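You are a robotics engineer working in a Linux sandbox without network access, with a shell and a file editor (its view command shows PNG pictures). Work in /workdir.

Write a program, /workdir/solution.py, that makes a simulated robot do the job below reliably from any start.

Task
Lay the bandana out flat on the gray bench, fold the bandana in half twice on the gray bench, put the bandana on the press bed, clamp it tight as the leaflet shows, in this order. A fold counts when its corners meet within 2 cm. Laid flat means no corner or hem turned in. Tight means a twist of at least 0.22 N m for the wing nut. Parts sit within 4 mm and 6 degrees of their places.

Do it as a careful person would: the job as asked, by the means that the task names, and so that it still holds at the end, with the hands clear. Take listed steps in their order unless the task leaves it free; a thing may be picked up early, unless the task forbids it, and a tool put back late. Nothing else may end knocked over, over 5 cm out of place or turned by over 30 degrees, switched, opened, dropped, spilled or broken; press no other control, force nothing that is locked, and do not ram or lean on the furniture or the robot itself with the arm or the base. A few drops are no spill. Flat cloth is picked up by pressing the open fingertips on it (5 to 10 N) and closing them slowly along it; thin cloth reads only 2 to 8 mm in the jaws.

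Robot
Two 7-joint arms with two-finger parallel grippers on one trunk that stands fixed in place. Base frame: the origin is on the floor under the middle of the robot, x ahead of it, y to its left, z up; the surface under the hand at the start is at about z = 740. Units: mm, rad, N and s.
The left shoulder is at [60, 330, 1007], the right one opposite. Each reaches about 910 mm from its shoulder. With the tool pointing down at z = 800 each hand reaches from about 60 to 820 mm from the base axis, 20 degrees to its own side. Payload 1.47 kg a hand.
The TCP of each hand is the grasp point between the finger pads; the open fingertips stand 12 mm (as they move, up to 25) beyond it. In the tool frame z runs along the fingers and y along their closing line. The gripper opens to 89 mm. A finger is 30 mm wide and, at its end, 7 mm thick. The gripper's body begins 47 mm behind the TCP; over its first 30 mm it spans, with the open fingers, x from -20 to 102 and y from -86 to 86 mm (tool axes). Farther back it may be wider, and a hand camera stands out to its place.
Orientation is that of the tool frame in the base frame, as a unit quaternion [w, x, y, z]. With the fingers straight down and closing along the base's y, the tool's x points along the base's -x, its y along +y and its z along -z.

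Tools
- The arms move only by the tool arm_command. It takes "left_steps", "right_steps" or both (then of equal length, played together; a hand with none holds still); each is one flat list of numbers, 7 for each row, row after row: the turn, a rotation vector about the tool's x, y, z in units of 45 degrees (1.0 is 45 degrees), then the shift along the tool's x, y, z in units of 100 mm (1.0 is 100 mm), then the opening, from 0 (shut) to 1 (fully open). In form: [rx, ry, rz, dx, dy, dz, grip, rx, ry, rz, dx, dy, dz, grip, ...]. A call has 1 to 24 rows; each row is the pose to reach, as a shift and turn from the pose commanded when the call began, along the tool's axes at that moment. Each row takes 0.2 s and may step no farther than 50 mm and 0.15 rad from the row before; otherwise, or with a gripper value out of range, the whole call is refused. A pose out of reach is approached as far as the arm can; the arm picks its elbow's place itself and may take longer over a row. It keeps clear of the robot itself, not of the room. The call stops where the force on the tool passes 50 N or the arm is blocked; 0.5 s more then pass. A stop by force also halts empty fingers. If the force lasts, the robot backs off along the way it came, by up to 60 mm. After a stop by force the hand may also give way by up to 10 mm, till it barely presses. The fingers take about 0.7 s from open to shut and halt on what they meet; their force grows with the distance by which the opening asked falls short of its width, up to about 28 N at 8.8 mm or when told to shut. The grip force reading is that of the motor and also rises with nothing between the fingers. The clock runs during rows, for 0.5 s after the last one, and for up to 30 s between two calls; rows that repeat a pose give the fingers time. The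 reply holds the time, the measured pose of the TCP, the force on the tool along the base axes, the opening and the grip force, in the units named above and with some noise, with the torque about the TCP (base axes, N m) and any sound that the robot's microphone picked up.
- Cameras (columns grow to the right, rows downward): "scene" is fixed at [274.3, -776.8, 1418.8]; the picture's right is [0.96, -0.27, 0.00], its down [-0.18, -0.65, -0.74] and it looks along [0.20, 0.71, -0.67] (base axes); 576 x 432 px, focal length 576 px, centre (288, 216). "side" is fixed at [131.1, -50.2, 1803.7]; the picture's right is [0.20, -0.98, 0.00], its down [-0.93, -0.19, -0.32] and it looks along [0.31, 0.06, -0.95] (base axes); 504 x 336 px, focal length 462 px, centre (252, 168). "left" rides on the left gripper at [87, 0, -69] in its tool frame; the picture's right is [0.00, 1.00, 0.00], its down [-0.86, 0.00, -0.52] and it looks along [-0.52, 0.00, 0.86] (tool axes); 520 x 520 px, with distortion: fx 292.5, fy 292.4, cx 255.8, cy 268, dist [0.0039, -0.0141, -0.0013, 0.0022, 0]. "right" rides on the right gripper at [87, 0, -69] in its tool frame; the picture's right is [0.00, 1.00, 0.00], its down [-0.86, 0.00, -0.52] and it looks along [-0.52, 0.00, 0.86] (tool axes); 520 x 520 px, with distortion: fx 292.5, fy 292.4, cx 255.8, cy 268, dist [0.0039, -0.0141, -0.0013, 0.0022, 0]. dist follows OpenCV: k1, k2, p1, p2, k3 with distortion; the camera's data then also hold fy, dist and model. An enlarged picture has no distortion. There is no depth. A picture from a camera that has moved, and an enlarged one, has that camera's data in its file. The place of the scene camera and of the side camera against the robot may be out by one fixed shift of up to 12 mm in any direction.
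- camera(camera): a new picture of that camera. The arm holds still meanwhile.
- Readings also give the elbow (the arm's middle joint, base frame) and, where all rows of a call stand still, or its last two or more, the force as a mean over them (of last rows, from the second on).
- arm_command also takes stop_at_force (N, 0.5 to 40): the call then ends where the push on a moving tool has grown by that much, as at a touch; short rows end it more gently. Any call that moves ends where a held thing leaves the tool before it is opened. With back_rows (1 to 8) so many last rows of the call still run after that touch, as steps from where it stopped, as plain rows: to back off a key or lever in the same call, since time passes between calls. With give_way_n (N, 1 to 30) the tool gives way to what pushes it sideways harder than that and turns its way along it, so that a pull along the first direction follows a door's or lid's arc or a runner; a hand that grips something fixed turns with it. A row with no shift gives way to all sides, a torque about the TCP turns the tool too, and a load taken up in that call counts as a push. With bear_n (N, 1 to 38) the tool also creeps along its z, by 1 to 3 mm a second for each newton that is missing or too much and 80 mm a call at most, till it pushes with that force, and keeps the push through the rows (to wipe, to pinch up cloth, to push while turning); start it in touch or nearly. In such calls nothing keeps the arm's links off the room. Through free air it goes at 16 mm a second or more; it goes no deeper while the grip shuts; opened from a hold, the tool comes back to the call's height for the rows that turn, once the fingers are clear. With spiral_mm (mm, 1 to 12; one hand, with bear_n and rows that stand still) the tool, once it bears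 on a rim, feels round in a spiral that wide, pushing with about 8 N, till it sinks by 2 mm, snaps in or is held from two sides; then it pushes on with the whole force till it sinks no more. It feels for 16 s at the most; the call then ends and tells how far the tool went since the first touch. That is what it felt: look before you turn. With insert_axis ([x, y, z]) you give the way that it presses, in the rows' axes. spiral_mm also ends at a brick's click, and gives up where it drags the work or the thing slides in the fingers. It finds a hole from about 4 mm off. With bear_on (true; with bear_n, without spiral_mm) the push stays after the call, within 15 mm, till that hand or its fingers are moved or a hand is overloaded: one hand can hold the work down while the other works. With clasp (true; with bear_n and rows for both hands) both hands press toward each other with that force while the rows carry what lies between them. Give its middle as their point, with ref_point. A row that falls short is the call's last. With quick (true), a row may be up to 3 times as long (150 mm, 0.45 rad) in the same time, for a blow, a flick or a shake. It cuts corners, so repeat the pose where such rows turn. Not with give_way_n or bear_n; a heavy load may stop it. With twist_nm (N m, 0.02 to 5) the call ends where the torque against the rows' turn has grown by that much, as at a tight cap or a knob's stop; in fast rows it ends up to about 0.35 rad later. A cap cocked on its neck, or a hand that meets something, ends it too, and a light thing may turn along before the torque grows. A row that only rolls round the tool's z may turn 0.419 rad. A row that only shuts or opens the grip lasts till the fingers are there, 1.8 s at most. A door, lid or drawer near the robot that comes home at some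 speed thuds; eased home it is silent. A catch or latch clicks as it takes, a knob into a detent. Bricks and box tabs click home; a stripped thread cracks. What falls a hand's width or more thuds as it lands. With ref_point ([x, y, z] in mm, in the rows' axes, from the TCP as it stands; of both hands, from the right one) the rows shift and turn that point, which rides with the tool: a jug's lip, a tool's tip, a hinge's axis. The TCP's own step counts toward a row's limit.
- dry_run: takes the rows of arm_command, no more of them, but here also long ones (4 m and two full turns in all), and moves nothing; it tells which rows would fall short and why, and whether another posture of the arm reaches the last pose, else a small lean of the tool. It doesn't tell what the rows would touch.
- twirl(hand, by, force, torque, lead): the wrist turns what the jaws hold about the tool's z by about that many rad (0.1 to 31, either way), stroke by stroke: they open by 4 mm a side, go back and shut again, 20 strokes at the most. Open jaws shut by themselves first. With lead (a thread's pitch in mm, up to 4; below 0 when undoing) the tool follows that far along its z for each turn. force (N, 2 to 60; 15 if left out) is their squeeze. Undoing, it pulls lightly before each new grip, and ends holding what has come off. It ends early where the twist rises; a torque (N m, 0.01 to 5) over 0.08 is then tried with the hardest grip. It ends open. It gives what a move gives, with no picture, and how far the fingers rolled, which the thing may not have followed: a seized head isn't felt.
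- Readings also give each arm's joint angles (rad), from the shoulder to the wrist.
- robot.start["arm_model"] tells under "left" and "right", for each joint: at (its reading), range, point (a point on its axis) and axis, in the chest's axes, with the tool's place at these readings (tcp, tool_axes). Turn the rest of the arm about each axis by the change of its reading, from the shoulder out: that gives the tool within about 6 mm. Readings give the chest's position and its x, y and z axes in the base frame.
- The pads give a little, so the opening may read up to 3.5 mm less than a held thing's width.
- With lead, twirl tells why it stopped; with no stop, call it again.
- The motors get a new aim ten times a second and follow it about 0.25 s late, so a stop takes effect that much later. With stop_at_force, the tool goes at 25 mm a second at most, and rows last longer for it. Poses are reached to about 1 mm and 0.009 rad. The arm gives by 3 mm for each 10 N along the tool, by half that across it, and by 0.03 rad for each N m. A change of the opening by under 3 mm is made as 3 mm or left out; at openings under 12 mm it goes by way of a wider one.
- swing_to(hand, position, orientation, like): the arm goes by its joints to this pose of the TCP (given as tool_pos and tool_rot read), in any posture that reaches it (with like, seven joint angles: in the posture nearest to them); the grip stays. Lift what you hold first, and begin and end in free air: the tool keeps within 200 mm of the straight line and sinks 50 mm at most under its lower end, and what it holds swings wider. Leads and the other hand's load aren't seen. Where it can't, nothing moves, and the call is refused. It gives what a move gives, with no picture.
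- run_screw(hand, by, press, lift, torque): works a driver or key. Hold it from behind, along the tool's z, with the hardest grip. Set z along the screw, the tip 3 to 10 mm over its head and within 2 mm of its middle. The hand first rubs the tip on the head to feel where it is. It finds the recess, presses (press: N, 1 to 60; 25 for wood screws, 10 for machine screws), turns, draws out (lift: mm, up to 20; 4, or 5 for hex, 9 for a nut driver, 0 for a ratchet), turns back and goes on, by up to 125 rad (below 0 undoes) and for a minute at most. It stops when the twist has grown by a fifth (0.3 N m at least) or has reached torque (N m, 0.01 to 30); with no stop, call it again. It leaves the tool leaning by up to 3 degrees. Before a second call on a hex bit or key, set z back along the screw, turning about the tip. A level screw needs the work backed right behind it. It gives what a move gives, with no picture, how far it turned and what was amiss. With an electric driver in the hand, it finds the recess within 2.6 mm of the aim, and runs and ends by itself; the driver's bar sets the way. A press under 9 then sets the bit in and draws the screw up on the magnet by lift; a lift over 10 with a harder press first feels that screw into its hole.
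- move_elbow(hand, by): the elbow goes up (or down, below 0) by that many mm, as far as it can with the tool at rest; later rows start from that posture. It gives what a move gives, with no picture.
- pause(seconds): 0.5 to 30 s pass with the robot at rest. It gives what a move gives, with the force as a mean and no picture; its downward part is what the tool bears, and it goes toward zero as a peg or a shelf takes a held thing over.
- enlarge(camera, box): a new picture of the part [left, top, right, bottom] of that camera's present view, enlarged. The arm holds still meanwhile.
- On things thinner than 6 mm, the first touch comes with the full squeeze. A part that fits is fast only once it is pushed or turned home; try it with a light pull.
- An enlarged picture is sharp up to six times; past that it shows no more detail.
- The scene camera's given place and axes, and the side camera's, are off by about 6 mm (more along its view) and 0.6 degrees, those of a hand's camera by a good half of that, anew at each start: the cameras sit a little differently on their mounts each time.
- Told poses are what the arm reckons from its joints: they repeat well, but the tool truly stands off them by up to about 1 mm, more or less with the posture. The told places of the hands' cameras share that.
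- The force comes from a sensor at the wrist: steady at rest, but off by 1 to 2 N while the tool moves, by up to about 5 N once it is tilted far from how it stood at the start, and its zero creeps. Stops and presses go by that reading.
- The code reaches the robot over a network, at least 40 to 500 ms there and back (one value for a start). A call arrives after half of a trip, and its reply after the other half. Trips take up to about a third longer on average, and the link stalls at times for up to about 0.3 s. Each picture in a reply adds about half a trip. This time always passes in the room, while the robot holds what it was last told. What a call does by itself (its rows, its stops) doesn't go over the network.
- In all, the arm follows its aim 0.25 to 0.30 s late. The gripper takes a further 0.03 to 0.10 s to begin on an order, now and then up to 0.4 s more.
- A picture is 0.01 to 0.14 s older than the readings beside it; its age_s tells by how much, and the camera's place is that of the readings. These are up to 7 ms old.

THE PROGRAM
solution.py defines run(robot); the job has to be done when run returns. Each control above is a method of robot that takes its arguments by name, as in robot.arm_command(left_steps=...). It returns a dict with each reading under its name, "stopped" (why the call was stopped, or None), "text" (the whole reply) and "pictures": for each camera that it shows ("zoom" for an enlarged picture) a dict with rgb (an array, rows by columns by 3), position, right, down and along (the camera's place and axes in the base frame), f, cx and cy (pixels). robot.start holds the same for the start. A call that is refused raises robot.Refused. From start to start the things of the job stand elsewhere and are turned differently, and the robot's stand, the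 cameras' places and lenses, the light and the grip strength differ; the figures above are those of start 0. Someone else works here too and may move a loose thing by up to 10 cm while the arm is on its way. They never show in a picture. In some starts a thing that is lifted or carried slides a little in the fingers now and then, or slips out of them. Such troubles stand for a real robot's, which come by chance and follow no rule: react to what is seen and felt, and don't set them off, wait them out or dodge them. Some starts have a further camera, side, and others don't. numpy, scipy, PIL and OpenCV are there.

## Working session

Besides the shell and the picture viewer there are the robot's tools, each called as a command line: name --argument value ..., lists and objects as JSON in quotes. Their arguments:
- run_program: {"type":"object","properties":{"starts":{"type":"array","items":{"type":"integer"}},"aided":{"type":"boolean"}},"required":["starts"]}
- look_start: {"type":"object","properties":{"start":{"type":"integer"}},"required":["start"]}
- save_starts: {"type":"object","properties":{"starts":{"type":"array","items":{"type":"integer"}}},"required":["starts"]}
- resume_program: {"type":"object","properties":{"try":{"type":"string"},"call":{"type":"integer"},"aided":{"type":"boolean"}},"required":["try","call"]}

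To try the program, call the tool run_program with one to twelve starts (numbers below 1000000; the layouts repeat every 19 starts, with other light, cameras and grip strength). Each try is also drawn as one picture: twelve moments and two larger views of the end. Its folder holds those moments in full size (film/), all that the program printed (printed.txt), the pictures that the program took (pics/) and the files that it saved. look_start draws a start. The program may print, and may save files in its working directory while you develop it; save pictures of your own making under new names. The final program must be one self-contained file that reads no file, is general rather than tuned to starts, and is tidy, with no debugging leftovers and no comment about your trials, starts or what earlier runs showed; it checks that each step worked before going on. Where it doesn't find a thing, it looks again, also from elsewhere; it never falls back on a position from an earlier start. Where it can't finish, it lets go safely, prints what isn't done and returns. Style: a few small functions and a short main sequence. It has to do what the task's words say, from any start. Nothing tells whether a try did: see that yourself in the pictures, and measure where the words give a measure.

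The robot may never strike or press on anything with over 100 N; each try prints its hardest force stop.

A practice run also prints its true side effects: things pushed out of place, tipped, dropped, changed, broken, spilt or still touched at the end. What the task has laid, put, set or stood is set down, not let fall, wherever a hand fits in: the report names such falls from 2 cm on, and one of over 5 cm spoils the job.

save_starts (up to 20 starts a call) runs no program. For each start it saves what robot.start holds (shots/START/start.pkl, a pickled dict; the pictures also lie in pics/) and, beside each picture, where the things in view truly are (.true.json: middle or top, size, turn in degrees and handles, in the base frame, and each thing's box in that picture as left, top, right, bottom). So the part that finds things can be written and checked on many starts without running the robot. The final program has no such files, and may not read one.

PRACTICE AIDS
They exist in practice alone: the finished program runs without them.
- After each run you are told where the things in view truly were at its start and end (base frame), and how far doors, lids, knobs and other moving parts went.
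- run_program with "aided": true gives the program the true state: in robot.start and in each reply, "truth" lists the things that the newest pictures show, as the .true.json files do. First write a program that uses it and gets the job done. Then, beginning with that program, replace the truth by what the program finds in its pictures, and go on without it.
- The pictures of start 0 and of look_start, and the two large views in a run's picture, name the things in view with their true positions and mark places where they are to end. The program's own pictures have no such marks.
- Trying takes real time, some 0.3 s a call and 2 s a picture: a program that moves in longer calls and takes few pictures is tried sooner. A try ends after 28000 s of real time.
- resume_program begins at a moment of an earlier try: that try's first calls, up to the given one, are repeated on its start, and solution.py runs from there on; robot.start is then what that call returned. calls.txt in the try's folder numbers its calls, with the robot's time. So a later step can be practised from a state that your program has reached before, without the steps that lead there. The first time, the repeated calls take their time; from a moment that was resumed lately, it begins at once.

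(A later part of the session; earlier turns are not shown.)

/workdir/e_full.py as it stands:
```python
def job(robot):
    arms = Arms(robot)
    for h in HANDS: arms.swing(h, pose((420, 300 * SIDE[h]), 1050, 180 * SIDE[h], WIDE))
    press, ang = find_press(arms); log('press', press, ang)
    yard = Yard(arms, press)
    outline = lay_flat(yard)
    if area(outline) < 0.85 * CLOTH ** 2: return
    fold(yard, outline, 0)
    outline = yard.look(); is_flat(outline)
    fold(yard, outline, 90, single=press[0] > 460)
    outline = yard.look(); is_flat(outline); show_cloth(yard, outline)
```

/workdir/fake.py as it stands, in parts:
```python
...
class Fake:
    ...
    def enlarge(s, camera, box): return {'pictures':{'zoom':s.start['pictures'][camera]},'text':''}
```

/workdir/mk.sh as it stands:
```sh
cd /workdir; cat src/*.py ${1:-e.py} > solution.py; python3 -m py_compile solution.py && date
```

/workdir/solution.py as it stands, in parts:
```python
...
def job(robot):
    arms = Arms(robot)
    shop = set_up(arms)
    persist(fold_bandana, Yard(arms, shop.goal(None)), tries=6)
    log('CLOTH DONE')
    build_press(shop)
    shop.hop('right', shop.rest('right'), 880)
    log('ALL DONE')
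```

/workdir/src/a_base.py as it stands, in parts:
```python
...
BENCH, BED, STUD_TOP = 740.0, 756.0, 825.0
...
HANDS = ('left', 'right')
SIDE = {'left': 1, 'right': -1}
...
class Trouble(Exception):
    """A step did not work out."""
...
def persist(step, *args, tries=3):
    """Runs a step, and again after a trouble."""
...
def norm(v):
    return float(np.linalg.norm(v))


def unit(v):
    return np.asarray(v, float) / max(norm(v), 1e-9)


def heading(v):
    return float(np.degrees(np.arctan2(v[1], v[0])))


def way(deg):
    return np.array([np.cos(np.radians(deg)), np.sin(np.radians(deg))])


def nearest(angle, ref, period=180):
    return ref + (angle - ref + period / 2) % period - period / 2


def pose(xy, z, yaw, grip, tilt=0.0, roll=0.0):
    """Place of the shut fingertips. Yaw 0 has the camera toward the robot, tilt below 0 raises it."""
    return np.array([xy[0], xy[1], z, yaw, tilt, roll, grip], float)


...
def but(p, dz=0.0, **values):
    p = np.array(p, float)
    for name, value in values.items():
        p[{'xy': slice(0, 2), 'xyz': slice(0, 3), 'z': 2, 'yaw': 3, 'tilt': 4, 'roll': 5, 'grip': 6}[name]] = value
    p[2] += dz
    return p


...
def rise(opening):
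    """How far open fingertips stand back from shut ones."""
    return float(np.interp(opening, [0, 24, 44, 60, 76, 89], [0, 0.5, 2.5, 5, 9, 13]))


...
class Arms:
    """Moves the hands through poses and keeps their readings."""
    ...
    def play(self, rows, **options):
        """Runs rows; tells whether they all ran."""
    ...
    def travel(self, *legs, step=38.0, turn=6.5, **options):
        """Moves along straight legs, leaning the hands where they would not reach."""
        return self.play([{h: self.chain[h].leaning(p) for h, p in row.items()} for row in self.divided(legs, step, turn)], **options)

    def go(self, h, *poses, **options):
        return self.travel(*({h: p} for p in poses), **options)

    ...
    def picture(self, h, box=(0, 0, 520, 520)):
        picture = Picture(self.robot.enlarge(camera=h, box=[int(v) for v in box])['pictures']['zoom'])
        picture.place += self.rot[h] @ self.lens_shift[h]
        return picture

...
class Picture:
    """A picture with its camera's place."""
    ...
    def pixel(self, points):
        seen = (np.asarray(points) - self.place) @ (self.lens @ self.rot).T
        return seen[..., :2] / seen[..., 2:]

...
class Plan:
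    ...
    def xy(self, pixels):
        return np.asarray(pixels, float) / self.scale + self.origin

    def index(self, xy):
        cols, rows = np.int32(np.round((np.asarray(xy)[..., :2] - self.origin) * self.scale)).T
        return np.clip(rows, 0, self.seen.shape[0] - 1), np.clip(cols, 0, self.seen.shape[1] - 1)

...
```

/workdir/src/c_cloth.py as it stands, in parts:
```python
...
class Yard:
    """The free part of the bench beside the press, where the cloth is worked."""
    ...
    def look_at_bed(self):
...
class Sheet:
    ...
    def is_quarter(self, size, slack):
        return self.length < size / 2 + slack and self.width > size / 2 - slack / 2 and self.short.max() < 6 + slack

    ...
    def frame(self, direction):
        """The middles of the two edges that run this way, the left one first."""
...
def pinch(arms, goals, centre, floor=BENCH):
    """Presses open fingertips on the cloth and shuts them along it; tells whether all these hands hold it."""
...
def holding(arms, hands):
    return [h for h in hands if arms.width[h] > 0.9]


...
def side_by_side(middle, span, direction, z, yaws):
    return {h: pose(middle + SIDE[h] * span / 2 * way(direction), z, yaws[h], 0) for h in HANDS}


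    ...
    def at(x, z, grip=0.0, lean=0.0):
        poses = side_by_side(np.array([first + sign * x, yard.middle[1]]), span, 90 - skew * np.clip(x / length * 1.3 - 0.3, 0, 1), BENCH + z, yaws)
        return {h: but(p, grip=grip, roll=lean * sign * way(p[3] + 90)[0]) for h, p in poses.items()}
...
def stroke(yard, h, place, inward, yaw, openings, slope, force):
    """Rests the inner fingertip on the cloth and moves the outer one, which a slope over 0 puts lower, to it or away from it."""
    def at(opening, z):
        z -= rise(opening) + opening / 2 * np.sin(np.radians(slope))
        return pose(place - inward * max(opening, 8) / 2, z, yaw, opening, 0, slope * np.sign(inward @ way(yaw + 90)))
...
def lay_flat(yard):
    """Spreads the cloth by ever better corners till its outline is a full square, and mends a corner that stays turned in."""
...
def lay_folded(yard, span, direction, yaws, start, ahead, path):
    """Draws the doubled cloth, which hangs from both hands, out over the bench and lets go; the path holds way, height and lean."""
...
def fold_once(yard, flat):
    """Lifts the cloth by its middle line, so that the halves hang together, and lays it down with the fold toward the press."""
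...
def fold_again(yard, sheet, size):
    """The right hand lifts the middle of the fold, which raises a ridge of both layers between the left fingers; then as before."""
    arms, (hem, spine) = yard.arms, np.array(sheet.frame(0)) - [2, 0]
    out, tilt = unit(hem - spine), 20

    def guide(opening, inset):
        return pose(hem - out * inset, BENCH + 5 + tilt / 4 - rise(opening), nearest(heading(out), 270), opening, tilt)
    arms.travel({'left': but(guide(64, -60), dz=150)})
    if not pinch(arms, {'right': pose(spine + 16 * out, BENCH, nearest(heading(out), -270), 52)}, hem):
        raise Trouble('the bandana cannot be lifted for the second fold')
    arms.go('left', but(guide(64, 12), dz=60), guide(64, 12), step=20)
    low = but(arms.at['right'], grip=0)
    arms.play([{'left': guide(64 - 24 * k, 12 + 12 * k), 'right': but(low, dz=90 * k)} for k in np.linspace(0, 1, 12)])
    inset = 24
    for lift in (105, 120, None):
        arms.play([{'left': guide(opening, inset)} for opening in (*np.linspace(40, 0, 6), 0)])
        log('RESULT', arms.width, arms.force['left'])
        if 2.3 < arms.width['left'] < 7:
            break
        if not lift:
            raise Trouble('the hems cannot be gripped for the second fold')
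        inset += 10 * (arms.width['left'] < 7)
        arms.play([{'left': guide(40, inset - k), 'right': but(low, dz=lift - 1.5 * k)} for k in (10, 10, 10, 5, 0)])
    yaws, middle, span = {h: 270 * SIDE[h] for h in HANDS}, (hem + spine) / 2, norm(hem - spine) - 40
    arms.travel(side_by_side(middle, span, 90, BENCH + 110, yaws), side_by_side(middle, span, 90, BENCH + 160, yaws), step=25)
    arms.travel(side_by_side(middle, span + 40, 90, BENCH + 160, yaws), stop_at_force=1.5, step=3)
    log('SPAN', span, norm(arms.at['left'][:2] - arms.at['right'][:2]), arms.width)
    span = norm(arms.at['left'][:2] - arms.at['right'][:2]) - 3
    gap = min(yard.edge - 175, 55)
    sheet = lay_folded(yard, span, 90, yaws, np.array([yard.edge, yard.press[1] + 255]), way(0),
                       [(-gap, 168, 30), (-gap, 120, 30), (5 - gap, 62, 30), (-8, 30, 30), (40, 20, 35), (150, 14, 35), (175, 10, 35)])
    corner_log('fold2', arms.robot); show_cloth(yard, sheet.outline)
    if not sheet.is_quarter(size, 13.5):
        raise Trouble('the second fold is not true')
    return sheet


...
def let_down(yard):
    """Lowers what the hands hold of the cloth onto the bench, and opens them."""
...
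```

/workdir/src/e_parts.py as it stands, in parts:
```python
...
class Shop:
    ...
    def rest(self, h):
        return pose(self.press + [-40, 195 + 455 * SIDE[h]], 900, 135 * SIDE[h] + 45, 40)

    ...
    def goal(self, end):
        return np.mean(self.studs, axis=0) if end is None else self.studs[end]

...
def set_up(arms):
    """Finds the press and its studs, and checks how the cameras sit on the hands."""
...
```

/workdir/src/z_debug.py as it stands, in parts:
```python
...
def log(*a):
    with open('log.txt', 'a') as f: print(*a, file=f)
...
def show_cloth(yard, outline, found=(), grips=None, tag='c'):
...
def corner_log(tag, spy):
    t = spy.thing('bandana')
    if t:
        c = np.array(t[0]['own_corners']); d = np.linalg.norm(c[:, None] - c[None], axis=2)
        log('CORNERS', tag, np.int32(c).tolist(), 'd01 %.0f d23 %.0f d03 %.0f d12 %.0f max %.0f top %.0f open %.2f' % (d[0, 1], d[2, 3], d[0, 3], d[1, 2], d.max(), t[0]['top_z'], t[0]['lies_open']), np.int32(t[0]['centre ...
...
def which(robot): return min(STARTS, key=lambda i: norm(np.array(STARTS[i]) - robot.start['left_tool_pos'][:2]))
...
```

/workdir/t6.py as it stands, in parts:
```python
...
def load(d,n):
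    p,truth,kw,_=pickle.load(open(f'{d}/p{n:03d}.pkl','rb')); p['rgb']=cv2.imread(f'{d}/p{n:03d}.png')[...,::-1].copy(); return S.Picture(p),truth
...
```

```bash
cd /workdir && python3 lay.py 040; grep -h -A0 'RESULT\|SPAN' runs/040_*/log.txt | head -60
```

```text
040_start57 f1 near [11  7] far [2 1]
040_start59 f1 near [-3  1] far [-4  3] | fold2 topbot x[-0 -3 -3  6] y[ 2 -3 -1  1] max 10 z754 | BITE 36 | bed topbot x[ 2 -3 -3  4] y[-1 -3 -1  4] max 9 z786
040_start60 f1 near [1 1] far [ 1 -1] | fold2 topbot x[ 16   9 -13 -12] y[ 13  12 -14 -11] max 40 z765 | f1 near [ 5 -1] far [3 1] | fold2 topbot x[ 7 -2 -5 -0] y[ 1  1 -3  0] max 12 z751 | BITE 15 | bed topbot x[ 8 -0 -6 -2] y[-6 -5  2  9] max 18 z780
040_start62 f1 near [-4  4] far [0 3] | fold2 topbot x[-0 -2 -1  4] y[ 5 -3  0 -2] max 8 z760 | BITE 00 | bed topbot x[ 2 -3 -1  3] y[ 1 -3  2 -0] max 7 z760 | BITE 19 | bed topbot x[ 8 -5 -4  0] y[-8 -4  4  8] max 17 z786
040_start64 f1 near [-1  3] far [-5 -2] | fold2 topbot x[-2  0 -1  3] y[ 3 -1 -1 -1] max 7 z752 | BITE 23 | bed topbot x[ 1 -1 -2  2] y[-2 -2  1  3] max 6 z779
040_start65 f1 near [-2  6] far [1 1] | fold2 topbot x[-3  0 -1  3] y[ 3 -3  2 -2] max 8 z754 | BITE 32 | bed topbot x[-0  0 -1  1] y[-1 -4  2  3] max 7 z788
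040_start67 f1 near [-3  3] far [-7  1] | fold2 topbot x[-2 -4 -2  8] y[ 4 -3 -1 -0] max 12 z763 | BITE 32 | bed topbot x[-1 -5 -2  8] y[-5 -8  3  9] max 21 z773
040_start68 f1 near [0 3] far [-1 -3] | fold2 topbot x[ 2 -5 -3  6] y[ 4 -6  1  0] max 12 z758 | BITE 29 | bed topbot x[ 2 -5 -2  4] y[-4 -7  5  6] max 16 z768
040_start69 f1 near [-6  6] far [-7  3] | fold2 topbot x[ 0 -1 -6  6] y[ 4 -6 -0  2] max 12 z765 | BITE 20 | bed topbot x[ 3 -3 -5  5] y[ -5 -10   5  10] max 22 z773
040_start71 f1 near [-1  3] far [-5  3] | fold2 topbot x[ 1 -2 -4  5] y[ 2 -4  2 -0] max 9 z758 | BITE 28 | bed topbot x[ 3 -1 -4  2] y[-1 -5  1  5] max 10 z779
040_start73 f1 near [-7  4] far [-5  0] | fold2 topbot x[ 1 -2 -4  6] y[ 0 -1  0  1] max 10 z758 | BITE 29 | bed topbot x[ 5 -3 -5  4] y[-5 -4  2  6] max 12 z780
040_start75 f1 near [ 7 -1] far [1 2] | fold2 topbot x[ 3 -5 -1  3] y[-0  2 -2  1] max 9 z766 | BITE 27 | bed topbot x[ 4 -4 -2  2] y[-5 -2 -2  8] max 13 z776 | BITE 27 | bed topbot x[ 3 -5 -2  3] y[-4 -1 -2  7] max 12 z781 | BITE 32 | bed topbot x[ 3 -5 -2  4] y[-4 -1 -2  7] max 12 z783 | BITE 36 | bed topbot x[ 3 -5 -2  4] y[-4 -1 -2  7] max 12 z782 | BITE 48 | bed topbot x[ 43 -15 -15 -13] y[-46  16  13  18] max 85 z785
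RESULT {'left': 0.0, 'right': 3.0} [-0.2 -0.4  0.4]
--
RESULT {'left': 0.0, 'right': 3.0} [-0.1 -0.3  0.1]
--
RESULT {'left': 0.0, 'right': 3.0} [ 0.1 -0.3  0.2]
--
RESULT {'left': 3.2, 'right': 3.2} [ 0.6 -0.3  0.4]
--
SPAN 127.98967086410696 152.0295746523489 {'left': 3.2, 'right': 3.2}
--
RESULT {'left': 2.4, 'right': 2.7} [ 0.6 -0.8  0.3]
--
SPAN 127.96923606752958 155.2649182070037 {'left': 2.4, 'right': 2.7}
--
RESULT {'left': 4.5, 'right': 2.7} [ 0.3 -0.7  1.1]
--
SPAN 128.99964677491135 151.66530129815203 {'left': 3.9, 'right': 2.7}
--
RESULT {'left': 3.1, 'right': 2.9} [-0.5 -0.1  0.2]
--
SPAN 129.0 153.70042072437514 {'left': 3.1, 'right': 2.9}
--
RESULT {'left': 3.1, 'right': 3.1} [-0.6  0.2  0.2]
--
SPAN 130.50539204952673 152.20023129452588 {'left': 3.1, 'right': 3.1}
--
RESULT {'left': 3.7, 'right': 3.7} [0.1 0.1 0.3]
--
SPAN 129.1223833813689 151.38336396912237 {'left': 3.7, 'right': 3.7}
--
RESULT {'left': 3.2, 'right': 2.7} [-0.6 -0.2  0.8]
--
SPAN 128.88275204490003 152.2586110627602 {'left': 3.2, 'right': 2.7}
--
RESULT {'left': 3.2, 'right': 2.9} [-0.2 -0.3 -0.5]
--
SPAN 127.73608015305479 151.56278928396455 {'left': 3.2, 'right': 2.9}
--
RESULT {'left': 3.2, 'right': 3.2} [ 0.3 -0.3  0.3]
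--
SPAN 128.98946804148952 150.21526972274592 {'left': 3.2, 'right': 3.2}
--
RESULT {'left': 3.2, 'right': 5.6} [-0.5  0.1  0. ]
--
SPAN 126.7252451216018 149.6294623952162 {'left': 3.2, 'right': 5.6}
--
RESULT {'left': 3.2, 'right': 3.2} [0.  0.4 0. ]
--
SPAN 126.98675094648343 148.5232520298466 {'left': 3.2, 'right': 3.2}
--
RESULT {'left': 3.2, 'right': 2.7} [-0.4  0.8 -0.5]
--
SPAN 127.44961423673504 151.00781765258566 {'left': 3.2, 'right': 2.7}
```

```bash
cd /workdir && ls runs/040_start57 | grep -v '^[pc][0-9]' ; head -c 600 runs/040_start57/calls.txt; for d in runs/040_*; do echo $d $(grep -m1 'swing' $d/log.txt | cut -c1-60) $(grep -m1 '^free' $d/log.txt); done; grep -n 'which(' *.py | head
```

```text
calls.txt
film
film.png
log.txt
pics
printed.txt
solution.py
1 3.7 s swing_to
2 7.4 s swing_to
3 8.7 s arm_command
4 8.9 s enlarge
5 14.6 s arm_command
6 15.9 s arm_command
7 16.1 s enlarge
8 21.8 s arm_command
9 23.2 s arm_command
10 23.4 s enlarge
11 29.1 s arm_command
12 31.4 s arm_command
13 31.6 s enlarge
14 37.3 s arm_command
15 40.4 s arm_command
16 40.5 s enlarge
17 44.2 s arm_command
18 45.9 s swing_to
19 46.1 s enlarge
20 46.5 s enlarge
21 51.3 s arm_command
22 51.4 s enlarge
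23 57.1 s arm_command
24 58.7 s arm_command
25 58.8 s enlarge
26 64.5 s arm_command
27 66.0 s arm_command
28 66.2 s enlarge
29 67.6 s arm_command
30 73.1 s arm_command
31runs/040_start57 1 swing 3.7 5s l[419.5, 300.3, 1075.3] F[0.2, 0.0, -0.2] T0 free 207.0 240 616.0 [ 432.9 -335.5]
runs/040_start59 1 swing 3.8 3s l[419.9, 299.5, 1075.1] F[0.0, 0.2, 0.2] T0. free 260.4660949707031 270.4660949707031 667.4660949707031 [ 482.5 -183.9]
runs/040_start60 1 swing 4.0 6s l[419.9, 299.8, 1074.6] F[0.0, -0.1, -0.1] T free 256.375 266.375 662.375 [ 483.4 -284.9]
runs/040_start62 1 swing 3.1 5s l[420.0, 299.8, 1075.3] F[-0.2, 0.0, -0.1] T free 209.0 240 658.0 [ 433. -184.5]
runs/040_start64 1 swing 4.1 3s l[420.3, 300.2, 1075.3] F[0.0, 0.2, 0.0] T0. free 254.15189615885413 264.15189615885413 675.1518961588541 [ 483.2 -235.3]
runs/040_start65 1 swing 3.7 4s l[419.5, 300.2, 1075.0] F[0.1, 0.2, 0.0] T0. free 310.0 320.0 700 [ 531.8 -134.7]
runs/040_start67 1 swing 4.0 5s l[419.9, 300.3, 1074.7] F[-0.1, 0.2, 0.2] T0 free 204.0 240 669.0 [ 433.2 -333.9]
runs/040_start68 1 swing 3.9 3s l[419.8, 300.1, 1074.9] F[-0.1, 0.1, 0.0] T0 free 305.0 315.0 700 [ 532.2 -284.8]
runs/040_start69 1 swing 3.1 5s l[419.3, 299.9, 1075.0] F[0.2, -0.1, -0.1] T free 307.0 317.0 700 [ 533.2 -184.8]
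runs/040_start71 1 swing 3.6 4s l[420.1, 300.1, 1074.9] F[-0.2, 0.0, -0.3] T free 263.33330281575525 273.33330281575525 700 [ 483.3 -334.6]
runs/040_start73 1 swing 4.0 5s l[419.8, 300.1, 1074.7] F[0.1, -0.2, 0.0] T0 free 211.0 240 630.0 [ 433.4 -234.7]
runs/040_start75 1 swing 3.8 4s l[420.3, 300.3, 1074.8] F[-0.1, -0.4, -0.2] free 207.0 240 624.0 [ 432.5 -284.7]
e_asm2.py:3:    arms = shop.arms; h = 'right'; rng = np.random.default_rng(which(arms.robot))
e_asm2.py:28:    if which(robot) in (6, 9, 15, 1): return washers(shop)
e_asm2.py:34:    if which(robot) != 0:
e_asm2.py:39:    step = 23 if which(robot) == 0 else 9
solution.py:1492:def which(robot): return min(STARTS, key=lambda i: norm(np.array(STARTS[i]) - robot.start['left_tool_pos'][:2]))
```

```bash
cd /workdir && ls shots | tr '\n' ' '; python3 - <<'E'
import pickle,glob
for d in sorted(glob.glob('/workdir/shots/*/start.pkl'),key=lambda s:int(s.split('/')[-2].replace('start','')) if s.split('/')[-2].replace('start','').isdigit() else 0):
    s=pickle.load(open(d,'rb')); print(d.split('/')[-2],s['left_tool_pos'],end='; ')
E
```

```text
0 1 10 11 12 13 14 15 16 17 18 2 3 4 5 6 7 8 9 0 [431.2, 261.1, 1033.1]; 1 [446.2, 346.4, 1057.3]; 2 [437.7, 468.2, 1004.7]; 3 [402.9, 228.7, 1034.1]; 4 [388.7, 365.6, 1079.1]; 5 [426.8, 413.5, 1015.1]; 6 [426.8, 425.3, 1091.1]; 7 [429.9, 443.9, 1000.3]; 8 [412.0, 490.8, 1029.1]; 9 [435.7, 470.1, 1023.3]; 10 [390.8, 248.0, 1090.5]; 11 [484.1, 370.7, 997.4]; 12 [487.2, 400.5, 1042.2]; 13 [471.7, 362.1, 1005.5]; 14 [476.1, 242.1, 989.9]; 15 [396.2, 239.1, 1090.9]; 16 [483.4, 420.5, 1024.6]; 17 [503.0, 266.1, 1007.8]; 18 [366.4, 282.4, 1091.2]; 
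```

```bash
cd /workdir && cp e.py e_full.py && cat > e.py <<'E'
CAP = 2050
ORDER = [0, 1, 2, 3, 4, 5, 7, 8, 12, 13, 14, 18]
VAR = {}
def snap(arms, tag, xy, half=150, cam='scene'):
    p = arms.robot.start['pictures'][cam]
    px = Picture(p).pixel(np.array([[xy[0] + a * half, xy[1] + b * half, z] for a in (-1, 1) for b in (-1, 1) for z in (740, 820)]))
    h, w = p['rgb'].shape[:2]
    lo, hi = np.clip(px.min(0), 0, [w - 40, h - 40]), np.clip(px.max(0), 40, [w, h])
    arms.robot.enlarge(camera=cam, box=[int(v) for v in (*lo, *hi)])
    log('SNAP', tag, arms.robot.n); corner_log(tag, arms.robot)
def lsnap(arms, tag):
    arms.picture('left', (106, 30, 406, 330)); log('SNAP', tag, arms.robot.n)

def fold_again(yard, sheet, size):
    arms, (hem, spine) = yard.arms, np.array(sheet.frame(0)) - [2, 0]
    out, tilt = unit(hem - spine), 20
    advance, lift, inset = [(0, 90, 32), (20, 100, 24), (0, 100, 40)][VAR['hem']]
    log('VAR hem', advance, lift, inset)

    def guide(opening, inset):
        return pose(hem - out * inset, BENCH + 5 + tilt / 4 - rise(opening), nearest(heading(out), 270), opening, tilt)
    arms.travel({'left': but(guide(64, -60), dz=150)})
    if not pinch(arms, {'right': pose(spine + 16 * out, BENCH, nearest(heading(out), -270), 52)}, hem):
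        raise Trouble('the bandana cannot be lifted for the second fold')
    arms.go('left', but(guide(64, 12), dz=60), guide(64, 12), step=20)
    lsnap(arms, 'h0')
    low = but(arms.at['right'], grip=0)
    def peak(k, more=0):
        return but(low, xy=low[:2] + out * advance * k * k, dz=lift * k + more)
    arms.play([{'left': guide(64 - 24 * k, 12 + (inset - 12) * k ** 1.5), 'right': peak(k)} for k in np.linspace(0, 1, 12)])
    lsnap(arms, 'h1'); snap(arms, 'h1s', (hem + spine) / 2, 170, 'side')
    for more in (8, 16, None):
        arms.play([{'left': guide(opening, inset)} for opening in (*np.linspace(40, 0, 6), 0)])
        log('RESULT', arms.width, arms.force['left'])
        lsnap(arms, 'h2')
        if 2.3 < arms.width['left'] < 7:
            break
        if not more:
            raise Trouble('the hems cannot be gripped for the second fold')
        inset += 20 if arms.width['left'] < 7 else 7
        arms.play([{'left': guide(40, inset - k), 'right': peak(1, more - 0.4 * k)} for k in (20, 20, 20, 10, 0)])
    yaws, middle = {h: 270 * SIDE[h] for h in HANDS}, (hem + spine) / 2
    span = min(norm(hem - spine) - 40, norm(arms.at['left'][:3] - arms.at['right'][:3]) - 8)
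    arms.travel(side_by_side(middle, span, 90, BENCH + 110, yaws), side_by_side(middle, span, 90, BENCH + 160, yaws), step=25)
    arms.travel(side_by_side(middle, span + 45, 90, BENCH + 160, yaws), stop_at_force=1.5, step=3)
    log('SPAN', span, norm(arms.at['left'][:2] - arms.at['right'][:2]), arms.width)
    span = norm(arms.at['left'][:2] - arms.at['right'][:2]) - 3
    snap(arms, 'hang', middle, 120, 'side')
    gap = min(yard.edge - 175, 55)
    sheet = lay_folded(yard, span, 90, yaws, np.array([yard.edge, yard.press[1] + 255]), way(0),
                       [(-gap, 168, 30), (-gap, 120, 30), (5 - gap, 62, 30), (-8, 30, 30), (40, 20, 35), (150, 14, 35), (175, 10, 35)])
    corner_log('fold2', arms.robot); show_cloth(yard, sheet.outline)
    if not sheet.is_quarter(size, 25):
        raise Trouble('the second fold is not true')
    return sheet

def tow(yard, sheet):
    arms, inward = yard.arms, way(nearest(sheet.angle + 45, 120, 90))
    nose = sheet.middle + inward * ((sheet.outline - sheet.middle) @ inward).min()
    bearing, end = heading(inward), yard.press + [27, -79]
    stroke(yard, 'right', nose + 34 * inward, inward, bearing - 270, np.linspace(42, 0, 12), 8, 5)
    arms.go('right', but(arms.at['right'], dz=14, roll=0, grip=0), step=5)
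    log('BITE', arms.width['right'])
    H = [0, 45, 90, 215][VAR['tow']]
    log('VAR tow', H)
    if holding(arms, ['right']):
        start = arms.at['right'][:2]
        back = heading(start - end + 20 * inward)
        prof = ([0, 0.25, 0.62, 1], [0, 1, 1, 0]) if H < 200 else ([0, 0.2, 0.3, 0.55, 0.85, 1], [0, 1.1, 0.97, 0.6, 0.16, 0])
        path = [pose(start + (end - start) * k, BED + 14 + H * np.interp(k, *prof), back + (bearing - back) * np.exp(-3 * k) - 270, 0) for k in np.linspace(0.05, 1, 20)]
        for tag, part in (('t1', path[:6]), ('t2', path[6:12]), ('t3', path[12:])):
            arms.go('right', *part, step=24)
            snap(arms, tag, yard.press + [0, 110], 170)
        stroke(yard, 'right', end, way(back), arms.at['right'][3], np.linspace(arms.width['right'], 46, 9), 4, 3)
    arms.go('right', but(arms.at['right'], z=BED + 110))
    snap(arms, 't4', yard.press + [0, 40], 130)

def job(robot):
    w = which(robot); i = ORDER.index(w) if w in ORDER else w
    VAR.update(hem=i % 3, tow=i % 4); log('WHICH', w, VAR)
    arms = Arms(robot)
    shop = set_up(arms)
    yard = Yard(arms, shop.goal(None))
    def once():
        try:
            flat = lay_flat(yard); size = flat.sides.mean()
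            return fold_again(yard, fold_once(yard, flat), size)
        except Trouble:
            let_down(yard); raise
    sheet = persist(once)
    arms.travel({'left': yard.rest('left')})
    for _ in range(2):
        tow(yard, sheet)
        sheet = yard.look_at_bed()
        corner_log('bed', yard.arms.robot); show_cloth(yard, sheet.outline); log('OFFSET', sheet.middle - yard.press, sheet.angle)
        if sheet.middle[1] - yard.press[1] < 100: break
    log('ALL DONE')
E
./mk.sh && python3 names.py | grep -iv 'unused' | head
```

```text
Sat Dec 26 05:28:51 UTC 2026
unknown attrs []
```

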